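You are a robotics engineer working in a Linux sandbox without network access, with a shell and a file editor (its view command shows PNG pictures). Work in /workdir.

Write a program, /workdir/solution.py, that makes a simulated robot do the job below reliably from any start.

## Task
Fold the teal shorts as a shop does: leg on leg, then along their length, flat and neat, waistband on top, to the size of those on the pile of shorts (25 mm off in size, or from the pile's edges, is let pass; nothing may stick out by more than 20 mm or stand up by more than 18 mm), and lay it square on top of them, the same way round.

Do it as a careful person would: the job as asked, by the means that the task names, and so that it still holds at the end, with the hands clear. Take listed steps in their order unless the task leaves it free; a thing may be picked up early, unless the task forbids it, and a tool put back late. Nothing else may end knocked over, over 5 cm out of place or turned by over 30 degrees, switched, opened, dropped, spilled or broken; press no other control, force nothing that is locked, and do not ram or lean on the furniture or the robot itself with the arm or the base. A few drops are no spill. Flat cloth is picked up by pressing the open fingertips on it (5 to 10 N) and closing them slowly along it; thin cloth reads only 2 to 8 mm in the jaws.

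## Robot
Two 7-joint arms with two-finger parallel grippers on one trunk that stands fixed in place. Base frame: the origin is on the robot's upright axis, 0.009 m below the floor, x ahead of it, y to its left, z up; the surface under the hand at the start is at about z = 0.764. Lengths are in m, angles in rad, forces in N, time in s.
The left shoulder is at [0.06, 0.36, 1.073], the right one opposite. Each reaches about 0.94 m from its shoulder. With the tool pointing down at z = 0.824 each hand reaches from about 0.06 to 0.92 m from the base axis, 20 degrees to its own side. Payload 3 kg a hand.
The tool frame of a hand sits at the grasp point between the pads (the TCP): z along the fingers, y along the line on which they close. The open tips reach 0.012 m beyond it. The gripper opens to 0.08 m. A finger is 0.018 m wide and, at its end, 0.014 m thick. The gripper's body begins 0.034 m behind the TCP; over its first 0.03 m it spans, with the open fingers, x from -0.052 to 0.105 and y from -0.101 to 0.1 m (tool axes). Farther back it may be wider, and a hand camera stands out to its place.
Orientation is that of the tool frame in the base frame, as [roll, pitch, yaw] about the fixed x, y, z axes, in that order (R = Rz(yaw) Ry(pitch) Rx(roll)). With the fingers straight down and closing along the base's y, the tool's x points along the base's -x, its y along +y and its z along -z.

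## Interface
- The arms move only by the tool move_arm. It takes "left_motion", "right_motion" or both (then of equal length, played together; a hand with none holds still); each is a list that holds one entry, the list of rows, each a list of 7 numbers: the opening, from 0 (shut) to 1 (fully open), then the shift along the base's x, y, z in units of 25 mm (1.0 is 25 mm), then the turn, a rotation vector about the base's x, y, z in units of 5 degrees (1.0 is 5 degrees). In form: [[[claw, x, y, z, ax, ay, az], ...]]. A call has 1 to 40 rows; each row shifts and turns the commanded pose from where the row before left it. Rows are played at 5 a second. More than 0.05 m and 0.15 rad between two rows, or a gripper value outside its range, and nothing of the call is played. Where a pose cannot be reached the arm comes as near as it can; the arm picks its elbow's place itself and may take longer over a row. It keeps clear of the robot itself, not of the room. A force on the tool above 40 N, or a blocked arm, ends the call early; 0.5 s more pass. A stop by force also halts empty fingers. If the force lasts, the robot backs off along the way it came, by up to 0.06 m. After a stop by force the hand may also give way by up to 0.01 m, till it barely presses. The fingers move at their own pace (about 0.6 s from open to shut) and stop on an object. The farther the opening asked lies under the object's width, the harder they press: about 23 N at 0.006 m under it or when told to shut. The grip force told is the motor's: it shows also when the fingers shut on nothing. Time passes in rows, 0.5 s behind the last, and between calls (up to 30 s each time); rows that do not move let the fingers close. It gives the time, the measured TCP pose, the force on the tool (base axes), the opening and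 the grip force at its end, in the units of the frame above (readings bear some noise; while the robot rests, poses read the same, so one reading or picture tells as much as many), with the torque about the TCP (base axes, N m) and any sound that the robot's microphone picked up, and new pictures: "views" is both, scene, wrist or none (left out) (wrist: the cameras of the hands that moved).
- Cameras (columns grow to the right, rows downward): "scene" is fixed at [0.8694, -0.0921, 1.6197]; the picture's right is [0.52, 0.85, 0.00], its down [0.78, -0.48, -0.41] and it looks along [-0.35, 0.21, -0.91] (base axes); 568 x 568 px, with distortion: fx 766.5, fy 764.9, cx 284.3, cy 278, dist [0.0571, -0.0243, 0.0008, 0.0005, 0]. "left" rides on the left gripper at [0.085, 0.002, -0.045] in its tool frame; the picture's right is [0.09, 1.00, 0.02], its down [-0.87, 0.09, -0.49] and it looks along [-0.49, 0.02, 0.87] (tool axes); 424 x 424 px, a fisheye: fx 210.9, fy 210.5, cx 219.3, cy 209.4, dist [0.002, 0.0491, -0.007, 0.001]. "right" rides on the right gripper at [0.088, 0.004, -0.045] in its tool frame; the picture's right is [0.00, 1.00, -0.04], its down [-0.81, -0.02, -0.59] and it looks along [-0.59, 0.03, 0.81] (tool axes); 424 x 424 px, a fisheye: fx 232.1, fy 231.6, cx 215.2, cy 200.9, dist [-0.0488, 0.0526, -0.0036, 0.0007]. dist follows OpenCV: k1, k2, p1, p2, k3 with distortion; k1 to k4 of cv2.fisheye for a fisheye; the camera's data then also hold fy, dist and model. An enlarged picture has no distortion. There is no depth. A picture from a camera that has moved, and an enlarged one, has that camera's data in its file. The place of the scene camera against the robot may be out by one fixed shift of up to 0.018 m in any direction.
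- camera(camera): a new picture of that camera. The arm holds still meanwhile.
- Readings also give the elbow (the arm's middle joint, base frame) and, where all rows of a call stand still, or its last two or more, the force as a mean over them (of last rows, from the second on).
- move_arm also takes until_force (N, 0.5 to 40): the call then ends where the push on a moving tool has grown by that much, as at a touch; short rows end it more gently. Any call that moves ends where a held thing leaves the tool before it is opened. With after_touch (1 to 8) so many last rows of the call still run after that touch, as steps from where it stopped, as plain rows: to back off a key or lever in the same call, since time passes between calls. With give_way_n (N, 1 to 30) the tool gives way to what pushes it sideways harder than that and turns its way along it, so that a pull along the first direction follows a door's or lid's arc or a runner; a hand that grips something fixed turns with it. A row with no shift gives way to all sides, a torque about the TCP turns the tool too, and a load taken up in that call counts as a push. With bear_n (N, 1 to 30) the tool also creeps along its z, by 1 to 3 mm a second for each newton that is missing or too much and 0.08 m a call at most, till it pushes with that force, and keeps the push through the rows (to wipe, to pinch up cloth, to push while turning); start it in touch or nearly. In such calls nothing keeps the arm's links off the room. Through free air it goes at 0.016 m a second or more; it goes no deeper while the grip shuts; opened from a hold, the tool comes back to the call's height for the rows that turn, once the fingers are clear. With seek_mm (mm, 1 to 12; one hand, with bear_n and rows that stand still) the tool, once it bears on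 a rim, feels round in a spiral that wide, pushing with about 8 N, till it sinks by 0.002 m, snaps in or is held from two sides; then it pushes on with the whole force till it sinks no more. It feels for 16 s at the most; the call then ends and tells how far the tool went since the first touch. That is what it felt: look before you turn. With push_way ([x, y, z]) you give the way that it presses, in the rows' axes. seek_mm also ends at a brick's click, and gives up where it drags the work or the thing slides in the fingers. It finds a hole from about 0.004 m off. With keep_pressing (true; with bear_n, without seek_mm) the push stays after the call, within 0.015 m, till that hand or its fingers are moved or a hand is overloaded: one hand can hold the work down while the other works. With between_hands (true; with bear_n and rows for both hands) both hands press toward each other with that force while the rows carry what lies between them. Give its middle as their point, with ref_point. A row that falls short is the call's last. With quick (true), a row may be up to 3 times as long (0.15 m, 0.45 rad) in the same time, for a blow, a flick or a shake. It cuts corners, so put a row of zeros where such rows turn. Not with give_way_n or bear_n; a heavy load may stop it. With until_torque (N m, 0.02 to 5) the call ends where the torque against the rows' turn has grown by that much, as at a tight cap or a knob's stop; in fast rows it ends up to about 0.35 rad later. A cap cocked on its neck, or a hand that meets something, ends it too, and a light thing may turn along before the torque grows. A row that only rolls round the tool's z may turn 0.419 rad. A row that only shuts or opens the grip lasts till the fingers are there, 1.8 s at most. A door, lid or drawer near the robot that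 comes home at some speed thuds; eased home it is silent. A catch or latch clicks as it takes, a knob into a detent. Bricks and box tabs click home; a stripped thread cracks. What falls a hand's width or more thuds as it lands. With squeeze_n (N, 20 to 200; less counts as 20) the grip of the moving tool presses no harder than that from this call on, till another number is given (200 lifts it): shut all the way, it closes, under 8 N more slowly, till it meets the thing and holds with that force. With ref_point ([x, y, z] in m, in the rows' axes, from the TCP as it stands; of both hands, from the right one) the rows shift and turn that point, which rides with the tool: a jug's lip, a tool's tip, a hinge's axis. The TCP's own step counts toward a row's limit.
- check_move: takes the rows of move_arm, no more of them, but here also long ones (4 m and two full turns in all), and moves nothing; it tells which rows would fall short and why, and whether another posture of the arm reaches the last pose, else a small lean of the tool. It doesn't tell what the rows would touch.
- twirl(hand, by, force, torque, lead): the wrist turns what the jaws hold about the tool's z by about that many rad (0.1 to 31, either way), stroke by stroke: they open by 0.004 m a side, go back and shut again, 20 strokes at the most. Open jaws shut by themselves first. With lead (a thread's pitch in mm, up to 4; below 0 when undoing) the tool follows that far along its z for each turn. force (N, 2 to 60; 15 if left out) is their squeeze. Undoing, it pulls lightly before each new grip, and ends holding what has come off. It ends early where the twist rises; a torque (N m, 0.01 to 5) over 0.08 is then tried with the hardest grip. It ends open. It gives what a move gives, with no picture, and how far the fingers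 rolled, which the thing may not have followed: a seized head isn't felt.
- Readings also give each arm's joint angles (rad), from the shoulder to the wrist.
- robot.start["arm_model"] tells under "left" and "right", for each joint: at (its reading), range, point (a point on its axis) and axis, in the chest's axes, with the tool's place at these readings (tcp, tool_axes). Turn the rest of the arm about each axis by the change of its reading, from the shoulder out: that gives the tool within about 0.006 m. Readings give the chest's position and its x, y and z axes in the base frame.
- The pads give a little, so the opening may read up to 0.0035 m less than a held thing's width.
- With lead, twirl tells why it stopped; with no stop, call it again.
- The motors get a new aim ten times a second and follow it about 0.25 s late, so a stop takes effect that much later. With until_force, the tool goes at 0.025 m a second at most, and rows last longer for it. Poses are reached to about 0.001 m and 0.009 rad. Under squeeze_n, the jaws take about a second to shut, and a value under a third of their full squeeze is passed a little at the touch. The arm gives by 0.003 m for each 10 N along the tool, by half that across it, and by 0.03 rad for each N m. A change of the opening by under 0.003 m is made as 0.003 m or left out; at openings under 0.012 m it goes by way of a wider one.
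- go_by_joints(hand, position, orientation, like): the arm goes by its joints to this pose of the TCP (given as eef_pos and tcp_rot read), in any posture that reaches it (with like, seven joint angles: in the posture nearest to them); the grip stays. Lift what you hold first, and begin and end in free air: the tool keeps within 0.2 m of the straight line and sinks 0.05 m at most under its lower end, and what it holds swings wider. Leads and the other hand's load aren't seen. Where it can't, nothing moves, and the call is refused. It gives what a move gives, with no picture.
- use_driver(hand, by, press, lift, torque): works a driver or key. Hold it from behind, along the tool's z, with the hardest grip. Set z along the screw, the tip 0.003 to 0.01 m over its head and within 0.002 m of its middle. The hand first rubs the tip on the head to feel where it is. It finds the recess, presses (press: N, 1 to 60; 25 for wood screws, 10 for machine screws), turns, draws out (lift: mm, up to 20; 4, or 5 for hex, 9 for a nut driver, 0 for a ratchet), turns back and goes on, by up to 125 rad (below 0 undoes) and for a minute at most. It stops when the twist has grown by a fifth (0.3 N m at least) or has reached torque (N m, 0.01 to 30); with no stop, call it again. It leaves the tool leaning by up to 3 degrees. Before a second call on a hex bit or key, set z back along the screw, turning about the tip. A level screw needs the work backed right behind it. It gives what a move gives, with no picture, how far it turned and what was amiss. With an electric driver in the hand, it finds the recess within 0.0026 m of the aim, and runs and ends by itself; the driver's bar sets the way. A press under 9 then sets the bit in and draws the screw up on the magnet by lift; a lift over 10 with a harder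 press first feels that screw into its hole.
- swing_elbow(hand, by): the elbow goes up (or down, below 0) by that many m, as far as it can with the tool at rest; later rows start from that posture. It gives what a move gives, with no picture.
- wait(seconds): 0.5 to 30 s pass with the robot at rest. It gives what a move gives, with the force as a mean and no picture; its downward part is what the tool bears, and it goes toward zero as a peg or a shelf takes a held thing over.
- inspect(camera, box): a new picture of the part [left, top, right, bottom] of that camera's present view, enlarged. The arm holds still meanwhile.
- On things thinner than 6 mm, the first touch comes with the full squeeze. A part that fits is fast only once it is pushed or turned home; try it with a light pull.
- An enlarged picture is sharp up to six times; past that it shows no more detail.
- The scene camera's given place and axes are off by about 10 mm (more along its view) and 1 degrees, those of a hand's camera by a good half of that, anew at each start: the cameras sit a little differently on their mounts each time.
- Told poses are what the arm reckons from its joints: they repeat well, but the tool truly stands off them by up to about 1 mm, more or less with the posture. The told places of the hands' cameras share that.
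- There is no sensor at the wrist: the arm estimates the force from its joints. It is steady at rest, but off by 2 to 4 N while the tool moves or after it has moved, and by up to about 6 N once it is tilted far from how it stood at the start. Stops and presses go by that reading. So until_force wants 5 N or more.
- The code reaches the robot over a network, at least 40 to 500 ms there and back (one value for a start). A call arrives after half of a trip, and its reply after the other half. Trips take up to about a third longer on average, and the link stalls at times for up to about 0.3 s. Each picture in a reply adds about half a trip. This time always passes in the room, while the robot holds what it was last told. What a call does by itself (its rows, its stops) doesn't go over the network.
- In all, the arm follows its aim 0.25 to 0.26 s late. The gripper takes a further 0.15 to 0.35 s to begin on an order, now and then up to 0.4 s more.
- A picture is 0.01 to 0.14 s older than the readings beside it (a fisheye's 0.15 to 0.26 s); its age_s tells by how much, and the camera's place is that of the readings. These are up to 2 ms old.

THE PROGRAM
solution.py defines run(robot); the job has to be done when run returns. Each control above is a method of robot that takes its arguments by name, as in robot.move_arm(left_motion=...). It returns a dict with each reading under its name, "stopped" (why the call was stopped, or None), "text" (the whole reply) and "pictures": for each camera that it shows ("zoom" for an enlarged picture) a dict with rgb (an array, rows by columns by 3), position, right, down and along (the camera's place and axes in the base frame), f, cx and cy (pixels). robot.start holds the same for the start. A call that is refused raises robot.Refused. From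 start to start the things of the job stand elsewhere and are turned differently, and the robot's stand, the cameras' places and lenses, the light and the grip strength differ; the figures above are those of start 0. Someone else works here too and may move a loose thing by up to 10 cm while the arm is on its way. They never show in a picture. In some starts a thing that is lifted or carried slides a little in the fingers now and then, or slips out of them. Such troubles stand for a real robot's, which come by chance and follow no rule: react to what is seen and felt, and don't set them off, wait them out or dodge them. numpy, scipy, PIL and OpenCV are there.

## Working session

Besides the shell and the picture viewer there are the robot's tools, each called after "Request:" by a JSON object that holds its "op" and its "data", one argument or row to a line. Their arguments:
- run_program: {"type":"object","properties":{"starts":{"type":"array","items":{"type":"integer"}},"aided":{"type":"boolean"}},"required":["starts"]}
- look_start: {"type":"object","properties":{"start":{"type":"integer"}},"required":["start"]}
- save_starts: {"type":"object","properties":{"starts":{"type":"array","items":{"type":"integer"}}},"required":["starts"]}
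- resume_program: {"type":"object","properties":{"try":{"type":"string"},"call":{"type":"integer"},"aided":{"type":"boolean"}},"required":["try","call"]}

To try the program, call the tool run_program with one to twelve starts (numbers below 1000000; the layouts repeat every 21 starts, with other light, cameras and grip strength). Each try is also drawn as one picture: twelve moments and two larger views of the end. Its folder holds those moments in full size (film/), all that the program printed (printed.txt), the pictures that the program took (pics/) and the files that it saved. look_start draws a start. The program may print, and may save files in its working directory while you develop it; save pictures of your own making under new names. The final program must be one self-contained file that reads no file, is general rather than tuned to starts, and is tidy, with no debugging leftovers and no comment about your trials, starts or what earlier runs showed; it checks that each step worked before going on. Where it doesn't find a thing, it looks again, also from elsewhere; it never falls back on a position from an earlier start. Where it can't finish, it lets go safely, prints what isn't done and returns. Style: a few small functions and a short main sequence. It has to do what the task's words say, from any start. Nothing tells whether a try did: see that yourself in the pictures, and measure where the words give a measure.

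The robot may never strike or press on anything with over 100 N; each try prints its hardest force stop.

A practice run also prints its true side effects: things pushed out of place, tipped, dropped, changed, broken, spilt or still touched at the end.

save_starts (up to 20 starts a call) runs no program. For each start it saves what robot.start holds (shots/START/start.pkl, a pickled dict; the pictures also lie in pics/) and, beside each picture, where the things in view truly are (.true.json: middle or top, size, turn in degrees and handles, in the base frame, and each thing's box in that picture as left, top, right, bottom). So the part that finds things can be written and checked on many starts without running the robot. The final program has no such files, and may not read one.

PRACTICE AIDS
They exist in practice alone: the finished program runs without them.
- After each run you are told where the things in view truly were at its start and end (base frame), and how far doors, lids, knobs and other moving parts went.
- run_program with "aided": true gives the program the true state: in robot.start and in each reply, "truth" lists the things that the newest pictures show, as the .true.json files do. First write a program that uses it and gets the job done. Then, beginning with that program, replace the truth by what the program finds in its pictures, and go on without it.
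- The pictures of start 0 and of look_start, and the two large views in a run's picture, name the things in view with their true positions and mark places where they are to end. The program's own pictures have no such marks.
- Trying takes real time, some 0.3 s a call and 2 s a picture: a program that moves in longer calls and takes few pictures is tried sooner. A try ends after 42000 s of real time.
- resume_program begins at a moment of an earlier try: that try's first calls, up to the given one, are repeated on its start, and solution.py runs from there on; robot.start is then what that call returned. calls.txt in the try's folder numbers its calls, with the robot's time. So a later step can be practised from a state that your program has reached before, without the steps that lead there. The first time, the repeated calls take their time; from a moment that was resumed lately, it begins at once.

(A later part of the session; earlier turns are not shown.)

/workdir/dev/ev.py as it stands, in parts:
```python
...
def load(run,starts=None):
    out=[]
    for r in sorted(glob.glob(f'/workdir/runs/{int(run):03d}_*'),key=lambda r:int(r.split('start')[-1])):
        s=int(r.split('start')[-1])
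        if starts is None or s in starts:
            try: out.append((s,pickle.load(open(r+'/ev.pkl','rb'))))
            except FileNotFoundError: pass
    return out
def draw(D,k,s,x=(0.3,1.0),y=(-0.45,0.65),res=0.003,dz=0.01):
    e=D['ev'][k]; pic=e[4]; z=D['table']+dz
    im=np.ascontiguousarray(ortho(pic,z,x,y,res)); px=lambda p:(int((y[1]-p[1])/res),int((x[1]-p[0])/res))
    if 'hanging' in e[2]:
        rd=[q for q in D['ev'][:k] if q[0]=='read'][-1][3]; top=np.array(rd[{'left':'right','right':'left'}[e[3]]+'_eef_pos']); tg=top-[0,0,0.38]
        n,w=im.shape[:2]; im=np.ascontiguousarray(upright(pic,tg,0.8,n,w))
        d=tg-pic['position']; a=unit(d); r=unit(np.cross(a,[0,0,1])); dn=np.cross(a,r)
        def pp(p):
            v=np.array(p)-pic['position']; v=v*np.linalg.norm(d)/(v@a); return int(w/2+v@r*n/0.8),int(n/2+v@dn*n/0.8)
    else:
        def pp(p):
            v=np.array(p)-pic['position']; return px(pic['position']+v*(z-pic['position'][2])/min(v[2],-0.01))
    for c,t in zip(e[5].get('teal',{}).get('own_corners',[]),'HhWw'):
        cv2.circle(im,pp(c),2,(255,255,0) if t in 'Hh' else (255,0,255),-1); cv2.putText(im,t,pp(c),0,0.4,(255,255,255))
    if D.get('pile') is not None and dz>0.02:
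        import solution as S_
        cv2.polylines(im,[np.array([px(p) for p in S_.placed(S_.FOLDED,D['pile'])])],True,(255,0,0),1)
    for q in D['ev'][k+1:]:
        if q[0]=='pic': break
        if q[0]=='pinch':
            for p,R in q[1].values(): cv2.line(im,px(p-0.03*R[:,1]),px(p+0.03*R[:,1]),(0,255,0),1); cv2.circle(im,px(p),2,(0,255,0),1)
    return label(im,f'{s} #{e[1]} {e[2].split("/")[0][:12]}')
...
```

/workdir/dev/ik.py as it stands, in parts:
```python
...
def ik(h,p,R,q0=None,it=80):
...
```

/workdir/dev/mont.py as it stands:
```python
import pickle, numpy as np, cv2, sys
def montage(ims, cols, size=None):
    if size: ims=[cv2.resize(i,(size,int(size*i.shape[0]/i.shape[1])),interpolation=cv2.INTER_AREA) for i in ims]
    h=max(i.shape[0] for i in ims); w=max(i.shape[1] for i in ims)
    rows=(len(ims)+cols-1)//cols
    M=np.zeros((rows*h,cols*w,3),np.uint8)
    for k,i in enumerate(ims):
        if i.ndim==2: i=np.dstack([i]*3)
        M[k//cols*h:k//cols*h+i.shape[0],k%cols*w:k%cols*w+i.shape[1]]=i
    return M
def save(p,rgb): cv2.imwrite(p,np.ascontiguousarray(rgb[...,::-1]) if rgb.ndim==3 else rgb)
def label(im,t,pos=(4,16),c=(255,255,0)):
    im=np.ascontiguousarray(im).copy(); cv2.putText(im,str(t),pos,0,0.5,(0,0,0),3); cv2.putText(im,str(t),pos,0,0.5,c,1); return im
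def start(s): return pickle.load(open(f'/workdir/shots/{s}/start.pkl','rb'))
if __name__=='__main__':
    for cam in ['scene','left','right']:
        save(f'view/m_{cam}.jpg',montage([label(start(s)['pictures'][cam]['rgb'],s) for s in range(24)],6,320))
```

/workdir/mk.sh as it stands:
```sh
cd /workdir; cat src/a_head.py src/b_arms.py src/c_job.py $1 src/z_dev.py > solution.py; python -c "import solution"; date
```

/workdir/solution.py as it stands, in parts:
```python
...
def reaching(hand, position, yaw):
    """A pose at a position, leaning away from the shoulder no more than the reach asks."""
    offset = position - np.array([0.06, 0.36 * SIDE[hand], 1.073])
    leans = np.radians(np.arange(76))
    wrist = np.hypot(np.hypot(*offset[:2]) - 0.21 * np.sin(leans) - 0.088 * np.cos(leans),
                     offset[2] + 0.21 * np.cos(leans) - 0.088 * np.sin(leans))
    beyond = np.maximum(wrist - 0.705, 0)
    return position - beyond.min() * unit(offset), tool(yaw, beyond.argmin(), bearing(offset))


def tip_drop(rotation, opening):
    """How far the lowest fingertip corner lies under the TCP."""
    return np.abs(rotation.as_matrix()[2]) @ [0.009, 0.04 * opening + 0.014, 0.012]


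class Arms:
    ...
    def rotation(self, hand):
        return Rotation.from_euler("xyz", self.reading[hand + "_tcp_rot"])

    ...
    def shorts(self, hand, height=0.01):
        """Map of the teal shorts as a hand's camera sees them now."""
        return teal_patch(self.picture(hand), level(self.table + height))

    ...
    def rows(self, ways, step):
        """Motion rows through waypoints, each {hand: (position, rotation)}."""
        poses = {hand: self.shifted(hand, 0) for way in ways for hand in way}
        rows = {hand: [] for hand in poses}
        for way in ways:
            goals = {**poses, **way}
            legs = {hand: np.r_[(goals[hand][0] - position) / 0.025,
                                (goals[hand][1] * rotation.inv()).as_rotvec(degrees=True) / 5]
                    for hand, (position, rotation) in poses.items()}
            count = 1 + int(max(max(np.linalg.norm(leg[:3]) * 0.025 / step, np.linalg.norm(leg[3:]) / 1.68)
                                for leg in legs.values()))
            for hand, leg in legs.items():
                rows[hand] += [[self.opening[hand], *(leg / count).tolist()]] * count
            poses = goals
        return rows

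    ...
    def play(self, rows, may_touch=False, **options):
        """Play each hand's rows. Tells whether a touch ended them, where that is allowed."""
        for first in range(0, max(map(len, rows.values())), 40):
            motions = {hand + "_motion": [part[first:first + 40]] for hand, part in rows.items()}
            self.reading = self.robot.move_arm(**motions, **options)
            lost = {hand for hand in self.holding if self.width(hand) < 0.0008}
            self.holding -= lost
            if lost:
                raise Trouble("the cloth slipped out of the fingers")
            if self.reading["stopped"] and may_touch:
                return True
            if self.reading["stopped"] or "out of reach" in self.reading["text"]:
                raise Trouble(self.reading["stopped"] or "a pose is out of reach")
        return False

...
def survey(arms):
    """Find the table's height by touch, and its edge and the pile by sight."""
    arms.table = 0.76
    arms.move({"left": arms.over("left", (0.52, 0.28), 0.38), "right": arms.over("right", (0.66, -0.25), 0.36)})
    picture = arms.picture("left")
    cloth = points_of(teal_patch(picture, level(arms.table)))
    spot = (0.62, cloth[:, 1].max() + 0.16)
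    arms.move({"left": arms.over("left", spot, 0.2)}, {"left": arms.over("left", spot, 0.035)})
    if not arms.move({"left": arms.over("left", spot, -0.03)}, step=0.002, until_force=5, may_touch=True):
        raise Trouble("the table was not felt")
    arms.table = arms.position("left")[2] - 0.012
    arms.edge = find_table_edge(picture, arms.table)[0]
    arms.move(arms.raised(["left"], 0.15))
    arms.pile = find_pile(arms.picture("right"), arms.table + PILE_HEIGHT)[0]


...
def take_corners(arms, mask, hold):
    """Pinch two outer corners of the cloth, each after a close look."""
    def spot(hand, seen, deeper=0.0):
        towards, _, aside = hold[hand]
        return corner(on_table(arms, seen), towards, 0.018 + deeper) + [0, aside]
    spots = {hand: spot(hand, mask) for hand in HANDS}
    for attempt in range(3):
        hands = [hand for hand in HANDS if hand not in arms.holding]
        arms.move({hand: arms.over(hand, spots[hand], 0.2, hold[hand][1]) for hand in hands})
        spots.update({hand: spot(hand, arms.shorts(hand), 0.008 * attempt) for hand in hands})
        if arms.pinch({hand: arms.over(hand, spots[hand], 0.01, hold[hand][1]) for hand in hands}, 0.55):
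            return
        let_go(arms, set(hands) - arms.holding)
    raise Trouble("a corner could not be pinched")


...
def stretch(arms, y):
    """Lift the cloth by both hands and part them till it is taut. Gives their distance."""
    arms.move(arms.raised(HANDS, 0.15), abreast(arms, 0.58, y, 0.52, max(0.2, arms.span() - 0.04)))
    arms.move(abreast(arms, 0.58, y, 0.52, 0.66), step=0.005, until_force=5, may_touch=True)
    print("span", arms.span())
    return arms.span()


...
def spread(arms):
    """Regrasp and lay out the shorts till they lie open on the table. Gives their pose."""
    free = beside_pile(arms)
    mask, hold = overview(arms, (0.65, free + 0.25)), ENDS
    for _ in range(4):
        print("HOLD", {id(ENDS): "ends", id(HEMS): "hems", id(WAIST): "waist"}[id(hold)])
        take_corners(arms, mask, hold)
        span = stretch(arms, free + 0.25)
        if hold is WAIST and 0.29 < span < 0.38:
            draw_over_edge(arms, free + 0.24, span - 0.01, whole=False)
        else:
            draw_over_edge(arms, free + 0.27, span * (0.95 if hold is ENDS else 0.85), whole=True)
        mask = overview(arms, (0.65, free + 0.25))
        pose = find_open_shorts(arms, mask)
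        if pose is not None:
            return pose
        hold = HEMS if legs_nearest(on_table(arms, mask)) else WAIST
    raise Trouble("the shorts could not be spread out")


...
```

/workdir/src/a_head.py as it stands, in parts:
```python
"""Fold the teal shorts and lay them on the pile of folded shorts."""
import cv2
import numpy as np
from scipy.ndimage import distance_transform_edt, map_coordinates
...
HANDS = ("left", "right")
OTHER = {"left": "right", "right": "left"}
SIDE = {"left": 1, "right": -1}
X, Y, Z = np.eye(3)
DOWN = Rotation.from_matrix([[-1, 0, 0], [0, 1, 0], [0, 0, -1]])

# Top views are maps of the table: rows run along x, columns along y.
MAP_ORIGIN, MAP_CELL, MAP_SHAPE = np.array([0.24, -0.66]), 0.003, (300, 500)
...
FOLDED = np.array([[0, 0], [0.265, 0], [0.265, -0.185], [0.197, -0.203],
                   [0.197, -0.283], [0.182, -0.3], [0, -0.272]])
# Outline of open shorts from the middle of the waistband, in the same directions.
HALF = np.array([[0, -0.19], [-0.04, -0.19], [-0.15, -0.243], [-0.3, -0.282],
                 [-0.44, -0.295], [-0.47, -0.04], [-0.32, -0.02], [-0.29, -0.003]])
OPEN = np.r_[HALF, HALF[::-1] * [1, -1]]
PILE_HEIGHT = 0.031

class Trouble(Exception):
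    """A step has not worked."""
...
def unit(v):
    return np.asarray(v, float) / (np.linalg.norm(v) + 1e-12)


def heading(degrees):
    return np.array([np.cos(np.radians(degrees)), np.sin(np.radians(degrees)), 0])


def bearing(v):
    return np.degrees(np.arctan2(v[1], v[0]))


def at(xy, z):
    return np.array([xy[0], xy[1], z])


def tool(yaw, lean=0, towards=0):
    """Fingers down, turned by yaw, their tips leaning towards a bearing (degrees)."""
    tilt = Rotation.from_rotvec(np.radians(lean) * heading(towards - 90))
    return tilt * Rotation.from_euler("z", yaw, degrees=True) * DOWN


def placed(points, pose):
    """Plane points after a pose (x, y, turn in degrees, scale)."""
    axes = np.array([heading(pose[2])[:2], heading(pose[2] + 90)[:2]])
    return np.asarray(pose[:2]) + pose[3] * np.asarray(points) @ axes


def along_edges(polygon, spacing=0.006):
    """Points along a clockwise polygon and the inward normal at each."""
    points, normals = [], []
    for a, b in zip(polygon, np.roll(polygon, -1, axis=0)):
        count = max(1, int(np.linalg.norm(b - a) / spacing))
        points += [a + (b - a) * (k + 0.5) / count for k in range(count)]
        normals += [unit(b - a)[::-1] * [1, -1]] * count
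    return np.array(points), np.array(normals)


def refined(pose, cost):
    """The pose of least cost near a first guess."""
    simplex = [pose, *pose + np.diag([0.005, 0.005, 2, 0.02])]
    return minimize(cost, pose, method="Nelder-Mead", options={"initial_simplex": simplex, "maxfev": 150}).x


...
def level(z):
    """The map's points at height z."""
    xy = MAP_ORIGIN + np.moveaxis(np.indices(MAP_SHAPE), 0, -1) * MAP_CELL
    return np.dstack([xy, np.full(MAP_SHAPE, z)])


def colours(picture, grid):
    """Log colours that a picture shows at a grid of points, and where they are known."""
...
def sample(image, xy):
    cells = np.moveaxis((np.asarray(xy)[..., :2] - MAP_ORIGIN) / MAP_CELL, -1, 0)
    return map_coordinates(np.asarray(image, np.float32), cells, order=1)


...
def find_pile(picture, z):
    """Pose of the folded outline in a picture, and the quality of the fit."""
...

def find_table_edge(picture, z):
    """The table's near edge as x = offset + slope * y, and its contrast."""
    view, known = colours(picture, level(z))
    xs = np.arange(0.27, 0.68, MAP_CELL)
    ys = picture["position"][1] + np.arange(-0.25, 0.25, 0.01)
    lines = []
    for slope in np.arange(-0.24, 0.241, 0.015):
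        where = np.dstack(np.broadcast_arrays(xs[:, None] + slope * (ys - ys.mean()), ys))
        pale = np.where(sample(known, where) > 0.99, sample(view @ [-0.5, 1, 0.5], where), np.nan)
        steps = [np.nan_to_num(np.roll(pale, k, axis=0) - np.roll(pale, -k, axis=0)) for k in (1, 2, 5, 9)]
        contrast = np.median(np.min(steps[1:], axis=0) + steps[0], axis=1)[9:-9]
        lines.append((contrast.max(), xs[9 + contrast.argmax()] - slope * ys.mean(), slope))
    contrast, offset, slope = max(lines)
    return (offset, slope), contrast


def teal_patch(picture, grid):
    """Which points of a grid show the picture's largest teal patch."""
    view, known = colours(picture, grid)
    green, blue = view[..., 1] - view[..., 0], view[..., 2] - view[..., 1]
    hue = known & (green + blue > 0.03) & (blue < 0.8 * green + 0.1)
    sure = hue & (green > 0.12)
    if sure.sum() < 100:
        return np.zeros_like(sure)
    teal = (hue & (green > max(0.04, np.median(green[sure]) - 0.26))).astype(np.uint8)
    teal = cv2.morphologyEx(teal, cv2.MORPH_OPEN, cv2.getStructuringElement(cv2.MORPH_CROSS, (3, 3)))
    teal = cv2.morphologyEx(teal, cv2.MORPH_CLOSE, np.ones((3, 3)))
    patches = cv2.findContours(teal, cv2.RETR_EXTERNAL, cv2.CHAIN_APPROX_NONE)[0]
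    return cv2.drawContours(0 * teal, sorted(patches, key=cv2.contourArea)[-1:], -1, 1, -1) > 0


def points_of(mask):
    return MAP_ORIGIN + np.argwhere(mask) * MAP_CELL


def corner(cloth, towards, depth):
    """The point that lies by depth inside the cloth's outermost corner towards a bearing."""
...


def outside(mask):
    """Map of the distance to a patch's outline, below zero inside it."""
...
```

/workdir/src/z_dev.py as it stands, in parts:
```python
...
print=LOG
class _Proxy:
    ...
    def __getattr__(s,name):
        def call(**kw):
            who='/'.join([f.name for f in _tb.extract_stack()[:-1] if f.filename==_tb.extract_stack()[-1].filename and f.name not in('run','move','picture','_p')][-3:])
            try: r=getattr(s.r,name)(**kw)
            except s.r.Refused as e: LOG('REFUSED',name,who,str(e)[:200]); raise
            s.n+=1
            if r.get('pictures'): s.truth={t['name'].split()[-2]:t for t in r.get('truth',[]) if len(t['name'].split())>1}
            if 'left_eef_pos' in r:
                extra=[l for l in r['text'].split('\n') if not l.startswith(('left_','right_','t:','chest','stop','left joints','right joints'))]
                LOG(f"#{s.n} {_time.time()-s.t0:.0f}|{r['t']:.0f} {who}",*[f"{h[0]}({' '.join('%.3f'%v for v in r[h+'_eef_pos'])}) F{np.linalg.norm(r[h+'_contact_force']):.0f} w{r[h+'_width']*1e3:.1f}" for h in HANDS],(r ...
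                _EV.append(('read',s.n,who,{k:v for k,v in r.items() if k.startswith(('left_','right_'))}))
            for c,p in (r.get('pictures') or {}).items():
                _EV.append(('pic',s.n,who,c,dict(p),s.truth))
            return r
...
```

View /workdir/view/a.jpg

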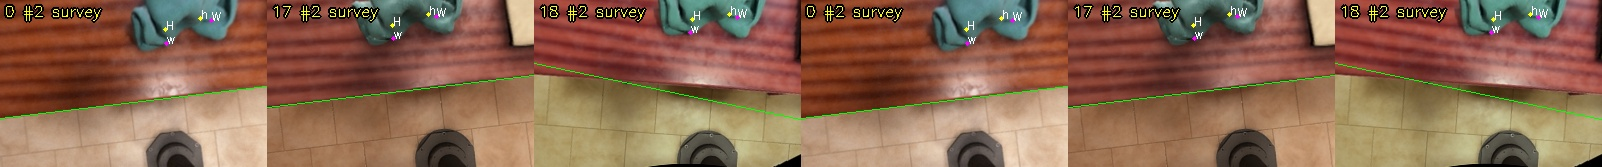

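```bash
cd /workdir && cp -r src src_038 && python - <<'E'
s=open('src/a_head.py').read()
s=s.replace('''HALF = np.array([[0, -0.19], [-0.04, -0.19], [-0.15, -0.243], [-0.3, -0.282],
                 [-0.44, -0.295], [-0.47, -0.04], [-0.32, -0.02], [-0.29, -0.003]])''','''HALF = np.array([[0, -0.183], [-0.04, -0.187], [-0.15, -0.22], [-0.28, -0.25],
                 [-0.44, -0.29], [-0.47, -0.04], [-0.31, -0.02], [-0.28, -0.003]])''')
s=s.replace("PILE_HEIGHT = 0.031","PILE_MIDDLE, PILE_HEIGHT = np.array([0.13, -0.14]), 0.031")
a=s.index('def find_table_edge'); b=s.index('def teal_patch')
s=s[:a]+'''def find_table_edge(picture, z):
    """The table's near edge as x = offset + slope * y, and its contrast."""
    view, known = colours(picture, level(z))
    tones = np.moveaxis(view @ [[0.3, -2, 0], [0.4, 2, -1], [0.3, 0, 1]], -1, 0)
    xs = np.arange(0.3, 0.62, MAP_CELL)
    ys = picture["position"][1] + np.arange(-0.25, 0.25, 0.01)
    lines = []
    for slope in np.arange(-0.21, 0.211, 0.015):
        where = np.dstack(np.broadcast_arrays(xs[:, None] + slope * (ys - ys.mean()), ys))
        strip = np.where(sample(known, where) > 0.99, [sample(tone, where) for tone in tones], np.nan)
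        steps = [np.nan_to_num(np.roll(strip, k, axis=1) - np.roll(strip, -k, axis=1)) for k in (1, 2, 5, 9)]
        steps = np.linalg.norm(np.median(steps, axis=-1), axis=1)[:, 9:-9]
        contrast = steps[0] + steps[1:].min(axis=0)
        lines.append((contrast.max(), xs[9 + contrast.argmax()] - slope * ys.mean(), slope))
    contrast, offset, slope = max(lines)
    return (offset, slope), contrast


'''+s[b:]
s+='''

def find_open_shorts(mask, edge):
    """Pose of the waistband's middle if the shorts lie open with it far from the robot."""
    cloth, distance = points_of(mask), outside(mask)
    left, right = corner(cloth, 35, 0), corner(cloth, -35, 0)
    pose = (*(left + right) / 2, bearing(left - right) - 90, 1)
    points = along_edges(OPEN)[0]
    points = points[placed(points, pose)[:, 0] > edge + 0.035]

    def errors(pose):
        return abs(sample(distance, placed(points, (*pose[:3], np.clip(pose[3], 0.93, 1.07)))))
    if len(points) < 100:
        return None
    pose = refined(pose, lambda p: np.minimum(errors(p), 0.03).mean())
    print("open", pose[3], np.percentile(errors(pose), [50, 90, 100]))  # DEV
    return pose if np.percentile(errors(pose), 90) < 0.018 else None
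'''
open('src/a_head.py','w').write(s)
E
cat > src/b_arms.py <<'E'


# ---------------------------------------------------------------- moving

def shoulder(hand):
    return np.array([0.06, 0.36 * SIDE[hand], 1.073])


def reaching(hand, position, yaw):
    """A pose at a position, leaning away from the shoulder no more than the reach asks."""
    offset = position - shoulder(hand)
    leans = np.radians(np.arange(76))
    wrist = np.hypot(np.hypot(*offset[:2]) - 0.21 * np.sin(leans) - 0.088 * np.cos(leans),
                     offset[2] + 0.21 * np.cos(leans) - 0.088 * np.sin(leans))
    beyond = np.maximum(wrist - 0.705, 0)
    return position - beyond.min() * unit(offset), tool(yaw, beyond.argmin(), bearing(offset))


def tip_drop(rotation, opening):
    """How far the lowest fingertip corner lies under the TCP."""
    return np.abs(rotation.as_matrix()[2]) @ [0.009, 0.04 * opening + 0.014, 0.012]


class Arms:
    """The two arms, their last readings and what is known of the table that they work on."""

    def __init__(self, robot):
        self.robot, self.reading = robot, robot.start
        self.opening = dict.fromkeys(HANDS, 1.0)
        self.holding = set()
        self.table = self.edge = self.pile = None

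    def position(self, hand):
        return np.array(self.reading[hand + "_eef_pos"])

    def rotation(self, hand):
        return Rotation.from_euler("xyz", self.reading[hand + "_tcp_rot"])

    def width(self, hand):
        return self.reading[hand + "_width"]

    def span(self):
        return np.linalg.norm(self.position("left") - self.position("right"))

    def shifted(self, hands, shift):
        return {hand: (self.position(hand) + shift, self.rotation(hand)) for hand in hands}

    def over(self, hand, xy, height, yaw=0):
        return {hand: reaching(hand, at(xy, self.table + height), yaw)}

    def picture(self, hand):
        return self.robot.camera(camera=hand)["pictures"][hand]

    def shorts(self, hand, height=0.01):
        """Map of the teal shorts as a hand's camera sees them now."""
        mask = teal_patch(self.picture(hand), level(self.table + height))
        if mask.sum() < 300:
            raise Trouble("the shorts are not in sight")
        return mask

    def rows(self, ways, step):
        """Motion rows through waypoints, each {hand: (position, rotation)}."""
        poses = self.shifted({hand for way in ways for hand in way}, 0)
        rows = {hand: [] for hand in poses}
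        for way in ways:
            goals = poses | way
            legs = {hand: np.r_[(goals[hand][0] - position) / 0.025,
                                (goals[hand][1] * rotation.inv()).as_rotvec(degrees=True) / 5]
                    for hand, (position, rotation) in poses.items()}
            count = 1 + int(max(max(np.linalg.norm(leg[:3]) * 0.025 / step, np.linalg.norm(leg[3:]) / 1.68)
                                for leg in legs.values()))
            for hand, leg in legs.items():
                rows[hand] += [[self.opening[hand], *(leg / count).tolist()]] * count
            poses = goals
        return rows

    def play(self, rows, may_touch=False, **options):
        """Play each hand's rows. Tells whether a touch ended them, where that is allowed."""
        for first in range(0, max(map(len, rows.values())), 40):
            motions = {hand + "_motion": [part[first:first + 40]] for hand, part in rows.items()}
            self.reading = self.robot.move_arm(**motions, **options)
            lost = {hand for hand in self.holding if self.width(hand) < 0.0008}
            self.holding -= lost
            if lost:
                raise Trouble("the cloth slipped out of the fingers")
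            if self.reading["stopped"] and may_touch:
                return True
            if self.reading["stopped"] or "out of reach" in self.reading["text"]:
                raise Trouble(self.reading["stopped"] or "a pose is out of reach")
        return False

    def move(self, *ways, step=0.048, **options):
        return self.play(self.rows(ways, step), **options)

    def grip(self, hands, opening):
        self.opening.update(dict.fromkeys(hands, opening))
        self.holding -= set(hands)
        self.move(self.shifted(hands, 0), may_touch=True)

    def let_go(self, hands, opening=0.5):
        self.grip(hands, opening)
        self.move({hand: (reaching(hand, position, 0)[0], rotation)
                   for hand, (position, rotation) in self.shifted(hands, 0.1 * Z).items()})

    def pinch(self, poses, opening, inward=0 * X, base=0.0):
        """Set the open fingertips down on the cloth and close them slowly along it. Tells whether all hold.

        At an edge, the finger on its inward side keeps its place, so that the layers stay level.
        """
        self.opening.update(dict.fromkeys(poses, opening))

        def above(height):
            return {hand: (at(position, self.table + base + tip_drop(rotation, opening) + height), rotation)
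                    for hand, (position, rotation) in poses.items()}
        self.move(above(0.1), above(0.025))
        self.move(above(0.001), step=0.006, until_force=20, may_touch=True)
        openings = np.linspace(opening, 0.16, 7)[1:]
        shift = inward * (0.04 * opening - 0.004) / 0.025 / len(openings)
        rows = [[width, *(shift * (k > 0)).tolist(), 0, 0, 0] for k, width in enumerate([*openings.tolist(), 0])]
        self.play(dict.fromkeys(poses, rows), may_touch=True)
        self.grip(poses, 0)
        self.move(self.shifted(poses, 0.015 * Z), step=0.005, may_touch=True)
        self.holding |= {hand for hand in poses if self.width(hand) > 0.0015}
        return set(poses) <= self.holding
E
cat > src/c_job.py <<'E'


# ---------------------------------------------------------------- the table and the pile

def edge_x(arms, y):
    return arms.edge[0] + arms.edge[1] * y


def lane(arms):
    """The y about which the shorts are spread out, clear of the pile."""
    return max(0.19, placed(FOLDED, arms.pile)[:, 1].max() + 0.28)


def on_pile(arms, along, across):
    """The place of a point that is given as those of FOLDED are."""
    return placed([along, across] - PILE_MIDDLE, (*placed(PILE_MIDDLE, arms.pile), arms.pile[2], 1))


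def near_pile(arms, points):
    """Which points lie on the pile or within a finger's reach of it."""
    return (abs(unplaced(points, arms.pile) - PILE_MIDDLE) < 0.17).all(axis=-1)


def look_down(arms, hand, xy, height, yaw):
    """Set a hand's camera right above a point."""
    arms.move(arms.over(hand, at(xy, 0) + 0.085 * heading(yaw), height, yaw))


def feel_table(arms, spot):
    """Touch the bare table till two touches agree. Gives its height."""
    arms.move(arms.over("left", spot, 0.2), arms.over("left", spot, 0.04))
    heights = [np.inf]
    while len(heights) < 7 and arms.move(arms.over("left", spot, -0.03), step=0.002, until_force=6, may_touch=True):
        heights.append(arms.position("left")[2] - 0.012)
        if abs(heights[-1] - heights[-2]) < 0.002:
            arms.move(arms.shifted(["left"], 0.2 * Z))
            return min(heights)
        arms.move(arms.shifted(["left"], 0.008 * Z))
    raise Trouble("the table was not felt")


def locate_pile(arms):
    """Find the pile from right above it, searching the table if it is not where it was."""
    spots = [(0.7, -0.25), (0.6, -0.4), (0.8, -0.3), (0.65, -0.05)]
    for spot in spots if arms.pile is None else [placed(PILE_MIDDLE, arms.pile), *spots]:
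        for _ in range(3):
            look_down(arms, "right", np.subtract(spot, [0, 0.05]), 0.3, 90)
            pose, quality = find_pile(arms.picture("right"), arms.table + PILE_HEIGHT)
            print("pile", pose, quality)  # DEV
            if quality < 0.3:
                break
            if np.linalg.norm(placed(PILE_MIDDLE, pose) - spot) < 0.02:
                arms.pile = pose
                return
            spot = placed(PILE_MIDDLE, pose)
    if arms.pile is None:
        raise Trouble("the pile was not found")


def find_shorts(arms, y):
    """Map of the shorts from above the free part of the table, or else from elsewhere."""
    for spot in ((0.65, y), (0.6, 0.55), (0.55, 0.1), (0.8, y)):
        arms.move(arms.over("left", spot, 0.36))
        with suppress(Trouble):
            return arms.shorts("left")
    return arms.shorts("right")


def survey(arms):
    """Find the table's height by touch, and its near edge and the pile by sight."""
    arms.table = NOMINAL_TABLE
    cloth = points_of(find_shorts(arms, 0.25))
    arms.table = feel_table(arms, (0.62, cloth[:, 1].max() + 0.15))
    edges = []
    for spot in ((0.52, 0.28), (0.46, 0.2), (0.56, 0.36)):
        arms.move(arms.over("left", spot, 0.38))
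        edges.append(find_table_edge(arms.picture("left"), arms.table)[0])
    arms.edge = np.median(edges, axis=0)
    print("edges", np.array(edges))  # DEV
    locate_pile(arms)


# ---------------------------------------------------------------- spreading the shorts out

# Ways to take the cloth. For each hand: the bearing of its corner, and its yaw.
ENDS = {"left": (100, -30), "right": (-145, 30)}
NEAR_CORNERS = {"left": (140, -90), "right": (-140, 90)}


def within_reach(arms, hand, mask):
    """The points of the cloth that a hand can pinch."""
    cloth = points_of(mask)
    cloth = cloth[(cloth[:, 0] > edge_x(arms, cloth[:, 1]) + 0.025)
                  & (np.linalg.norm(cloth - shoulder(hand)[:2], axis=1) < 0.83)]
    if len(cloth) < 30:
        raise Trouble("the shorts lie out of reach")
    return cloth


def take_corners(arms, mask, hold):
    """Pinch two outer corners of the cloth, each after a close look."""
    def spot(hand, seen, depth):
        return corner(within_reach(arms, hand, seen), hold[hand][0], depth) - [0, 0.004 * SIDE[hand]]
    spots = {hand: spot(hand, mask, 0.018) for hand in HANDS}
    turn = 0 if hold is ENDS else np.clip(bearing(spots["left"] - spots["right"]) - 90, -20, 20)

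    def poses(hands, height):
        if spots["left"][1] - spots["right"][1] < 0.18:
            raise Trouble("the shorts lie too bunched for two hands")
        return {hand: reaching(hand, at(spots[hand], arms.table + height), hold[hand][1] + turn) for hand in hands}
    for depth in (0.018, 0.022, 0.03):
        hands = [hand for hand in HANDS if hand not in arms.holding]
        arms.move(poses(hands, 0.2))
        spots.update({hand: spot(hand, arms.shorts(hand), depth) for hand in hands})
        if near_pile(arms, spots["right"] + [0, 0.015]):
            raise Trouble("the shorts lie against the pile")
        if arms.pinch(poses(hands, 0.01), 0.55, 0 * X if hold is ENDS else heading(turn)):
            return
        arms.let_go(set(hands) - arms.holding)
    raise Trouble("a corner could not be pinched")


def abreast(arms, x, height, span):
    """Both hands side by side over the lane, their pads facing the robot."""
    spots = {hand: at((x, lane(arms) + SIDE[hand] * span / 2), arms.table + height) for hand in HANDS}
    return {hand: reaching(hand, spots[hand] + max(0, span / 2 - 0.22) * Y, -80 * SIDE[hand]) for hand in HANDS}


def stretch(arms):
    """Lift the cloth by both hands and part them till it is taut. Gives their distance."""
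    arms.move(arms.shifted(HANDS, 0.14 * Z), abreast(arms, 0.58, 0.52, max(0.2, arms.span() - 0.04)))
    arms.move(abreast(arms, 0.58, 0.52, 0.66), step=0.008, until_force=5, may_touch=True)
    print("span", arms.span())  # DEV
    return arms.span()


def draw_over_edge(arms, span, whole):
    """Draw the hanging cloth over the table's edge, which smooths it: all of it, or its upper part."""
    edge = edge_x(arms, lane(arms))
    path = [(edge - 0.07, 0.54), (edge - 0.07, 0.09), (edge + 0.16, 0.07)]
    path += [(0.8, 0.09), (0.85, 0.18), (0.85, 0.1)] if whole else [(edge + 0.32, 0.05)]
    arms.move(*[abreast(arms, x, height, span) for x, height in path], step=0.04)
    arms.let_go(HANDS)


def spread(arms):
    """Regrasp and lay out the shorts till they lie open, waistband away. Gives their pose."""
    mask, hold = find_shorts(arms, lane(arms)), ENDS
    for _ in range(5):
        take_corners(arms, mask, hold)
        span = stretch(arms)
        if hold is ENDS or 0.29 < span < 0.39:
            draw_over_edge(arms, 0.97 * span, whole=False)
        else:
            draw_over_edge(arms, max(0.2, 0.85 * span), whole=True)
        arms.move(arms.over("right", (0.58, -0.15), 0.25, 60))
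        mask, hold = find_shorts(arms, lane(arms)), NEAR_CORNERS
        pose = find_open_shorts(mask, edge_x(arms, lane(arms)))
        if pose is not None:
            return pose
    raise Trouble("the shorts could not be spread out")


def step_aside(arms, hands):
    """Take empty hands up and out to their own sides."""
    if hands:
        arms.let_go(hands, 0.7)
        arms.move({hand: reaching(hand, at((0.5, 0.55 * SIDE[hand]), arms.table + 0.35), -60 * SIDE[hand])
                   for hand in hands})


def trail_out(arms):
    """Hang what is held from one hand and trail it down across the lane, well on the table."""
    hand = min(arms.holding)
    step_aside(arms, [OTHER[hand]])
    y, yaw = lane(arms), -60 * SIDE[hand]
    x = edge_x(arms, y) + 0.21
    arms.move(arms.over(hand, arms.position(hand), 0.55, yaw), arms.over(hand, (x, y - 0.15 * SIDE[hand]), 0.6, yaw),
              arms.over(hand, (x, y + 0.06 + 0.22 * SIDE[hand]), 0.13, yaw))
    step_aside(arms, [hand])


def start_afresh(arms):
    """Bring the shorts, from wherever they are, to lie drawn out across the lane."""
    for depth in (0.02, 0.03, 0.04):
        if arms.holding:
            break
        step_aside(arms, HANDS)
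        spot = corner(within_reach(arms, "left", find_shorts(arms, lane(arms) - 0.15)), 120, depth)
        look_down(arms, "left", spot, 0.25, -30)
        spot = corner(within_reach(arms, "left", arms.shorts("left")), 120, depth)
        yaw = bearing(spot - shoulder("left")[:2])
        arms.pinch(arms.over("left", spot, 0.01, yaw), 0.7, base=PILE_HEIGHT * near_pile(arms, spot + [0, 0.02]))
    if not arms.holding:
        raise Trouble("the shorts could not be picked up")
    trail_out(arms)
    locate_pile(arms)


# ---------------------------------------------------------------- folding

def side_seam(arms, pose, hand):
    """The point of the side seam just below the waistband's left or right corner."""
    side, turn = SIDE[hand], pose[2]
    look_down(arms, "left", placed([-0.08, 0.18 * side], pose), 0.2, turn)
    cloth = points_of(arms.shorts("left", 0.015))
    ring = cloth[abs(np.linalg.norm(cloth - corner(cloth, turn + 35 * side, 0), axis=1) - 0.07) < 0.002]
    return at(corner(ring, turn + 110 * side, 0), 0)


def fold_leg_on_leg(arms, pose):
    """Carry the left end of the waist over onto the right one, and slide both within the right hand's reach."""
    turn = pose[2]
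    end = side_seam(arms, pose, "right") + 0.017 * heading(turn + 90) - 0.005 * heading(turn)
    for depth in (0.008, 0.012, 0.016):
        start = side_seam(arms, pose, "left") - depth * heading(turn + 90)
        if arms.pinch(arms.over("left", start, 0.01, turn), 0.5):
            break
        arms.let_go(["left"])
    else:
        raise Trouble("the side seam could not be pinched")
    arms.move(*[arms.over("left", start + (end - start) * (1 - np.cos(angle)) / 2, 0.022 + 0.14 * np.sin(angle), turn)
                for angle in np.radians(range(30, 181, 30))], step=0.03)
    too_far = end[0] - np.sqrt(0.82 ** 2 - (end[1] + 0.38) ** 2)
    print("too far", too_far)  # DEV
    if too_far > 0:
        arms.move(arms.over("left", end, 0.019, turn), arms.over("left", end - 0.85 * too_far * X, 0.019, turn), step=0.01)
    arms.let_go(["left"], 0.35)


def take_folded_waist(arms):
    """Pinch the folded waistband: its fold with the left hand, both its corners with the right one."""
    middle = arms.position("left") + [-0.02, 0.1, 0]
    for depth in (0.012, 0.016):
        look_down(arms, "left", middle, 0.28, 0)
        cloth = points_of(arms.shorts("left"))
        cloth = cloth[np.linalg.norm(cloth - middle[:2] - [0.1, 0], axis=1) < 0.17]
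        fold, corners = at(corner(cloth, 30, 0), 0), at(corner(cloth, -45, 0), 0)
        print("waist", fold, corners, np.linalg.norm(fold - corners))  # DEV
        if not 0.15 < np.linalg.norm(fold - corners) < 0.23:
            raise Trouble("the waist does not lie corner on corner")
        turn = bearing(fold - corners) - 90
        spots = {"left": fold - 0.015 * heading(turn + 90), "right": corners + 0.022 * heading(turn + 90)}
        poses = {hand: (at(spots[hand] - depth * heading(turn), arms.table + 0.15),
                        tool(turn - 90 * SIDE[hand], 17, turn - 104 * SIDE[hand])) for hand in HANDS}
        arms.move({"left": poses["left"]})
        if arms.pinch(poses, 0.6, -heading(turn)) and arms.width("right") > BOTH_LEGS:
            return
        arms.let_go(HANDS)
        arms.move(arms.over("right", (0.58, -0.15), 0.25, 90))
    raise Trouble("the folded waist could not be pinched")


def waist_hold(arms, fold, turn, span, height, tilt=0, left_lean=0.0, right_lean=0.0):
    """Both hands on the folded waist. They lean towards each other, or by a share of their most ahead."""
    across = span * (np.cos(np.radians(tilt)) * heading(turn + 90) + np.sin(np.radians(tilt)) * Z)
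    left = at(fold, arms.table + height + across[2] / 2)
    leans = {"left": (1 - left_lean) * 22 * heading(turn - 90) + left_lean * 62 * heading(-36),
             "right": (1 - right_lean) * 22 * heading(turn + 90) + right_lean * 52 * heading(20)}
    return {hand: (position, tool(turn - 90 * SIDE[hand], np.linalg.norm(leans[hand]), bearing(leans[hand])))
            for hand, position in zip(HANDS, (left, left - across))}


def smooth_legs(arms, span):
    """Draw the legs, hanging from the folded waist, over the table's edge so that they lie on each other."""
    y = lane(arms) + 0.03
    edge = edge_x(arms, y - 0.1)
    path = [(0.1, 0.5, 6), (-0.07, 0.52, 6), (-0.07, 0.09, 0), (0.16, 0.07, 0), (0.28, 0.07, 0, 0, 0.3),
            (0.28, 0.3, 7, 0, 0.4), (0.18, 0.54, 10, 0, 0.4)]
    arms.move(arms.shifted(HANDS, 0.14 * Z), *[waist_hold(arms, (edge + x, y), 0, span, *rest) for x, *rest in path],
              step=0.04)
    if arms.width("right") < BOTH_LEGS:
        raise Trouble("a waist corner slipped out of the fingers")


# Ways of the waist over the pile: along it, height above it, tilt, and the shares of lean of the two hands.
REACH_OUT = [(-0.02, 0.52, 10, 0.8, 0.8), (0.19, 0.51, 7, 1, 1)]
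LAY_LEGS = [(0.22, 0.46, 5, 1, 1), (0.17, 0.43, 5, 0.85, 0.85), (0.1, 0.41, 3, 0.7, 0.6), (0, 0.34, 0, 0.4, 0.25),
            (-0.1, 0.245), (-0.19, 0.135), (-0.225, 0.07), (-0.12, 0.16), (-0.03, 0.2)]
FOLD_OVER = [(0.05, 0.19), (0.14, 0.16, 0, 0.35, 0.15), (0.2, 0.09, 0, 0.62, 0.25), (0.22, 0.055, 0, 0.68, 0.25)]


def lay_on_pile(arms, span):
    """Trail the legs onto the pile from its far side, then fold the waist forward over them."""
    def go(path):
        arms.move(*[waist_hold(arms, on_pile(arms, along, -0.01), arms.pile[2], span, PILE_HEIGHT + height, *rest)
                    for along, height, *rest in path], step=0.03)
    go(REACH_OUT)
    arms.robot.wait(seconds=1)
    arms.picture("right")  # DEV
    go(LAY_LEGS)
    arms.picture("left"), arms.picture("right")  # DEV
    go(FOLD_OVER)
    arms.grip(HANDS, 0.4)
    go([(0.22, 0.14, 0, 0.72, 0.3)])
    arms.move(arms.over("left", (0.6, 0.35), 0.3, -80))


def folded_outline(arms):
    """The folded shorts as seen from above, given as the points of FOLDED are."""
    look_down(arms, "right", placed(PILE_MIDDLE, arms.pile) - [0, 0.05], 0.3, 90)
    return unplaced(points_of(arms.shorts("right", PILE_HEIGHT + 0.015)), arms.pile)


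def pat_flat(arms):
    """Pat the folded shorts down along their edges and over their middle."""
    cloth = folded_outline(arms)
    low, high = np.percentile(cloth, [0.5, 99.5], axis=0)
    print("before pat", low, high)  # DEV
    if max(*abs(low - FOLDED.min(axis=0)), *abs(high - FOLDED.max(axis=0))) > 0.06:
        raise Trouble("the shorts do not lie on the pile as they should")
    points, normals = along_edges(FOLDED, 0.04)
    points = low + (points - FOLDED.min(axis=0)) / np.ptp(FOLDED, axis=0) * (high - low) + 0.018 * normals
    spots = [*PILE_MIDDLE + [[0.05, -0.02], [-0.04, -0.06], [-0.04, 0.05], [0.05, 0.06]], *points]
    arms.opening["right"] = 0.15

    def tips(spot, height):
        position, rotation = arms.over("right", on_pile(arms, *spot), 0.06, 185)["right"]
        return {"right": (at(position, arms.table + PILE_HEIGHT + height + tip_drop(rotation, 0.15)), rotation)}
    arms.move(tips(spots[0], 0.1))
    arms.move(*[tips(spot, height) for spot in spots for height in (0.045, 0.007, 0.007, 0.045)], step=0.03)
    arms.move(arms.shifted(["right"], 0.1 * Z))


def check_result(arms):
    """Compare the folded shorts with the outline of the pile under them."""
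    cloth = folded_outline(arms)
    low, high = np.percentile(cloth, [0.1, 99.9], axis=0)
    off = np.array([low - FOLDED.min(axis=0), high - FOLDED.max(axis=0)])
    print("RESULT near/right, far/left", off)  # DEV
    if abs(off).max() > 0.02 or abs(off[1] - off[0]).max() > 0.025:
        raise Trouble("the shorts do not lie square on the pile")


def run(robot):
    arms = Arms(robot)
    survey(arms)
    for attempt in range(2):
        try:
            if attempt:
                start_afresh(arms)
            fold_leg_on_leg(arms, spread(arms))
            locate_pile(arms)
            take_folded_waist(arms)
            span = arms.span() + 0.008
            smooth_legs(arms, span)
            lay_on_pile(arms, span)
            break
        except Trouble as trouble:
            print("Trouble:", trouble)
    else:
        return
    pat_flat(arms)
    check_result(arms)
E
python - <<'E'
s=open('/workdir/src/a_head.py').read()
s=s.replace('import cv2\n','from contextlib import suppress\n\nimport cv2\n',1)
s=s.replace('''def along_edges(''','''def unplaced(points, pose):
    """The inverse of placed."""
    return placed(np.subtract(points, pose[:2]), (0, 0, -pose[2], 1 / pose[3]))


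def along_edges(''')
s=s.replace("X, Y, Z = np.eye(3)\n","X, Y, Z = np.eye(3)\nNOMINAL_TABLE = 0.76  # only for the first look; the table is then felt\nBOTH_LEGS = 0.004  # least opening with both waist corners in the jaws\n")
open('/workdir/src/a_head.py','w').write(s)
s=open('/workdir/src/z_dev.py').read()
s=s.replace("('run','move','picture','_p')","('run','move','play','picture','_p','shorts','look_down','go','<dictcomp>')")
open('/workdir/src/z_dev.py','w').write(s)
E
sh mk.sh; python --version; python - <<'E'
import sys; sys.path[:0]=['dev','.']
from ev import *
import solution as S, time
S.print=lambda *a: sys.stdout.write(str([np.round(x,3).tolist() if not isinstance(x,str) else x for x in a])+' ')
for run in (36,38):
  for s,D in load(run):
    e=[e for e in D['ev'] if e[0]=='pic'][0]; t=time.time()
    r=S.find_table_edge(e[4],D['table']); print(run,s,np.round(D['edge'],3),np.round(r[0],3),round(r[1],2),round(time.time()-t,2),end=' ')
    if run==38:
      for e in [e for e in D['ev'] if e[0]=='pic' and 'overview' in e[2]][2:]:
        S.find_open_shorts(S.teal_patch(e[4],S.level(D['table']+0.01)),r[0][0]+r[0][1]*0.2)
    print()
E
```

```text
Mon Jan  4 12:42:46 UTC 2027
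Python 3.13.15
36 0 [ 0.482 -0.135] [ 0.477 -0.12 ] 1.03 0.07 
36 1 [ 0.451 -0.09 ] [ 0.451 -0.09 ] 0.86 0.06 
36 2 [0.439 0.06 ] [ 0.479 -0.03 ] 0.89 0.07 
36 3 [ 0.449 -0.03 ] [ 0.449 -0.03 ] 0.78 0.06 
36 5 [0.436 0.06 ] [0.432 0.075] 0.98 0.06 
36 6 [ 0.461 -0.06 ] [ 0.461 -0.06 ] 0.91 0.06 
36 7 [ 0.463 -0.09 ] [ 0.467 -0.105] 0.7 0.06 
36 9 [ 0.475 -0.09 ] [ 0.475 -0.09 ] 1.04 0.06 
36 13 [0.457 0.03 ] [0.457 0.03 ] 0.93 0.06 
36 16 [0.439 0.105] [0.442 0.105] 0.54 0.06 
36 23 [ 0.482 -0.03 ] [ 0.482 -0.03 ] 0.78 0.06 
36 26 [0.441 0.045] [0.437 0.06 ] 0.66 0.06 
38 0 [ 0.477 -0.12 ] [ 0.48 -0.12] 1.04 0.07 ['open', 0.584, [0.047, 0.132, 0.149]] ['open', 1.047, [0.002, 0.008, 0.014]] 
38 1 [ 0.451 -0.09 ] [ 0.451 -0.09 ] 0.92 0.06 ['open', 0.489, [0.038, 0.127, 0.148]] ['open', 1.026, [0.002, 0.008, 0.011]] 
38 2 [0.443 0.045] [ 0.479 -0.03 ] 0.97 0.06 
38 3 [ 0.449 -0.03 ] [ 0.449 -0.03 ] 0.84 0.06 
38 4 [ 0.491 -0.105] [ 0.487 -0.09 ] 1.17 0.06 
38 5 [0.436 0.06 ] [0.432 0.075] 0.96 0.06 ['open', 0.917, [0.029, 0.108, 0.159]] ['open', 0.974, [0.002, 0.004, 0.011]] ['open', 0.811, [0.072, 0.165, 0.192]] 
38 8 [0.45  0.045] [0.45  0.045] 1.36 0.06 
38 12 [ 0.423 -0.045] [ 0.423 -0.045] 0.87 0.06 
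38 13 [0.457 0.03 ] [0.457 0.03 ] 0.95 0.06 
38 15 [0.456 0.   ] [ 0.505 -0.105] 0.47 0.06 
38 17 [ 0.512 -0.12 ] [ 0.512 -0.12 ] 0.76 0.06 ['open', 0.931, [0.035, 0.086, 0.133]] ['open', 1.007, [0.002, 0.008, 0.015]] ['open', 0.916, [0.063, 0.155, 0.178]] 
38 18 [0.412 0.21 ] [0.474 0.075] 1.2 0.06 ['open', 1.063, [0.076, 0.237, 0.323]] ['open', 0.93, [0.039, 0.109, 0.204]] ['open', 0.734, [0.027, 0.097, 0.181]] 
```

```bash
cd /workdir && python - <<'E'
import sys; sys.path[:0]=['dev','.']
from ev import *
import solution as S
ims=[]
for run,st in ((38,[2,15,18]),(36,[16])):
  for s,D in load(run,st):
        k=[k for k,e in enumerate(D['ev']) if e[0]=='pic'][0]
        im=draw(D,k,s,(0.25,0.75),(-0.1,0.7),0.002,0); e=S.find_table_edge(D['ev'][k][4],D['table'])[0]
        for y in np.arange(-0.1,0.7,0.05): cv2.circle(im,(int((0.7-y)/0.002),int((0.75-e[0]-e[1]*y)/0.002)),1,(0,255,0),-1)
        ims.append(im)
save('view/a.jpg',montage(ims,4))
from ik import ik
class A: pass
for s,D in load(38):
    a=A(); a.table,a.edge,a.pile=D['table'],S.find_table_edge([e for e in D['ev'] if e[0]=='pic'][0][4],D['table'])[0],D['pile']
    y=S.lane(a)+0.03; e=S.edge_x(a,y-0.1)
    ways=[S.waist_hold(a,(e+x,y),0,0.16,*r) for x,*r in [(0.1, 0.5, 6), (-0.07, 0.52, 6), (-0.07, 0.09, 0), (0.16, 0.07, 0), (0.28, 0.07, 0, 0, 0.3),(0.28, 0.3, 7, 0, 0.4), (0.18, 0.54, 10, 0, 0.4)]]
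    ways+=[S.waist_hold(a,S.on_pile(a,al,-0.01),a.pile[2],0.16,0.031+h,*r) for al,h,*r in S.REACH_OUT+S.LAY_LEGS+S.FOLD_OVER+[(0.22, 0.14, 0, 0.72, 0.3)]]
    out=[]
    for h in S.HANDS:
        q=None
        for i,w in enumerate(ways):
            q,err=ik(h,*w[h],q,200)
            if err>0.002: out.append((h[0],i,int(err*1e3)))
    print(s,out)
E
```

```text
0 []
1 []
2 []
3 []
4 []
5 [('r', 15, 3)]
8 []
12 []
13 []
15 []
17 []
18 []
```

View /workdir/view/a.jpg

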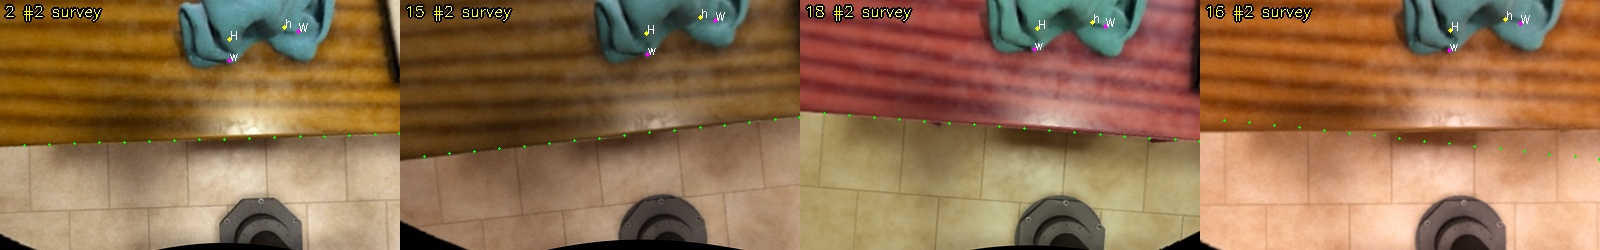

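```bash
cd /workdir && python - <<'E'
s=open('src/a_head.py').read()
s=s.replace('''for k in (1, 2, 5, 9)]
        steps = np.linalg.norm(np.median(steps, axis=-1), axis=1)[:, 9:-9]
        contrast = steps[0] + steps[1:].min(axis=0)
        lines.append((contrast.max(), xs[9 + contrast.argmax()]''','''for k in (1, 3, 6)]
        contrast = np.sqrt(np.linalg.norm(steps, axis=1).min(axis=0)).mean(axis=1)[6:-6]
        lines.append((contrast.max(), xs[6 + contrast.argmax()]''').replace("np.arange(-0.21, 0.211, 0.015)","np.arange(-0.2, 0.201, 0.01)").replace("np.arange(-0.25, 0.25, 0.01)","np.arange(-0.3, 0.3, 0.006)")
open('src/a_head.py','w').write(s)
E
sh mk.sh; python - <<'E'
import sys; sys.path[:0]=['dev','.']
from ev import *
import solution as S
ims=[]
for run,st in ((38,None),(36,[6,7,9,16,23,26])):
  for s,D in load(run,st):
        k=[k for k,e in enumerate(D['ev']) if e[0]=='pic'][0]
        im=draw(D,k,s,(0.35,0.6),(-0.1,0.7),0.003,0); e,c=S.find_table_edge(D['ev'][k][4],D['table']); print(s,np.round(e,3),round(c,2),end='; ')
        for y in np.arange(-0.1,0.7,0.08): cv2.circle(im,(int((0.7-y)/0.003),int((0.6-e[0]-e[1]*y)/0.003)),1,(0,255,0),-1)
        ims.append(im)
save('view/a.jpg',montage(ims,6))
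E
```

```text
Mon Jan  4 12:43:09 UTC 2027
0 [ 0.48 -0.12] 0.68; 1 [ 0.451 -0.09 ] 0.64; 2 [ 0.485 -0.04 ] 0.78; 3 [ 0.447 -0.02 ] 0.63; 4 [ 0.487 -0.09 ] 0.71; 5 [0.445 0.05 ] 0.65; 8 [0.451 0.04 ] 0.78; 12 [ 0.425 -0.05 ] 0.61; 13 [0.465 0.01 ] 0.7; 15 [ 0.518 -0.13 ] 0.6; 17 [ 0.521 -0.14 ] 0.62; 18 [0.472 0.08 ] 0.72; 6 [ 0.464 -0.06 ] 0.66; 7 [ 0.478 -0.12 ] 0.63; 9 [ 0.475 -0.09 ] 0.7; 16 [ 0.501 -0.02 ] 0.62; 23 [ 0.491 -0.05 ] 0.68; 26 [0.445 0.04 ] 0.63; 
```

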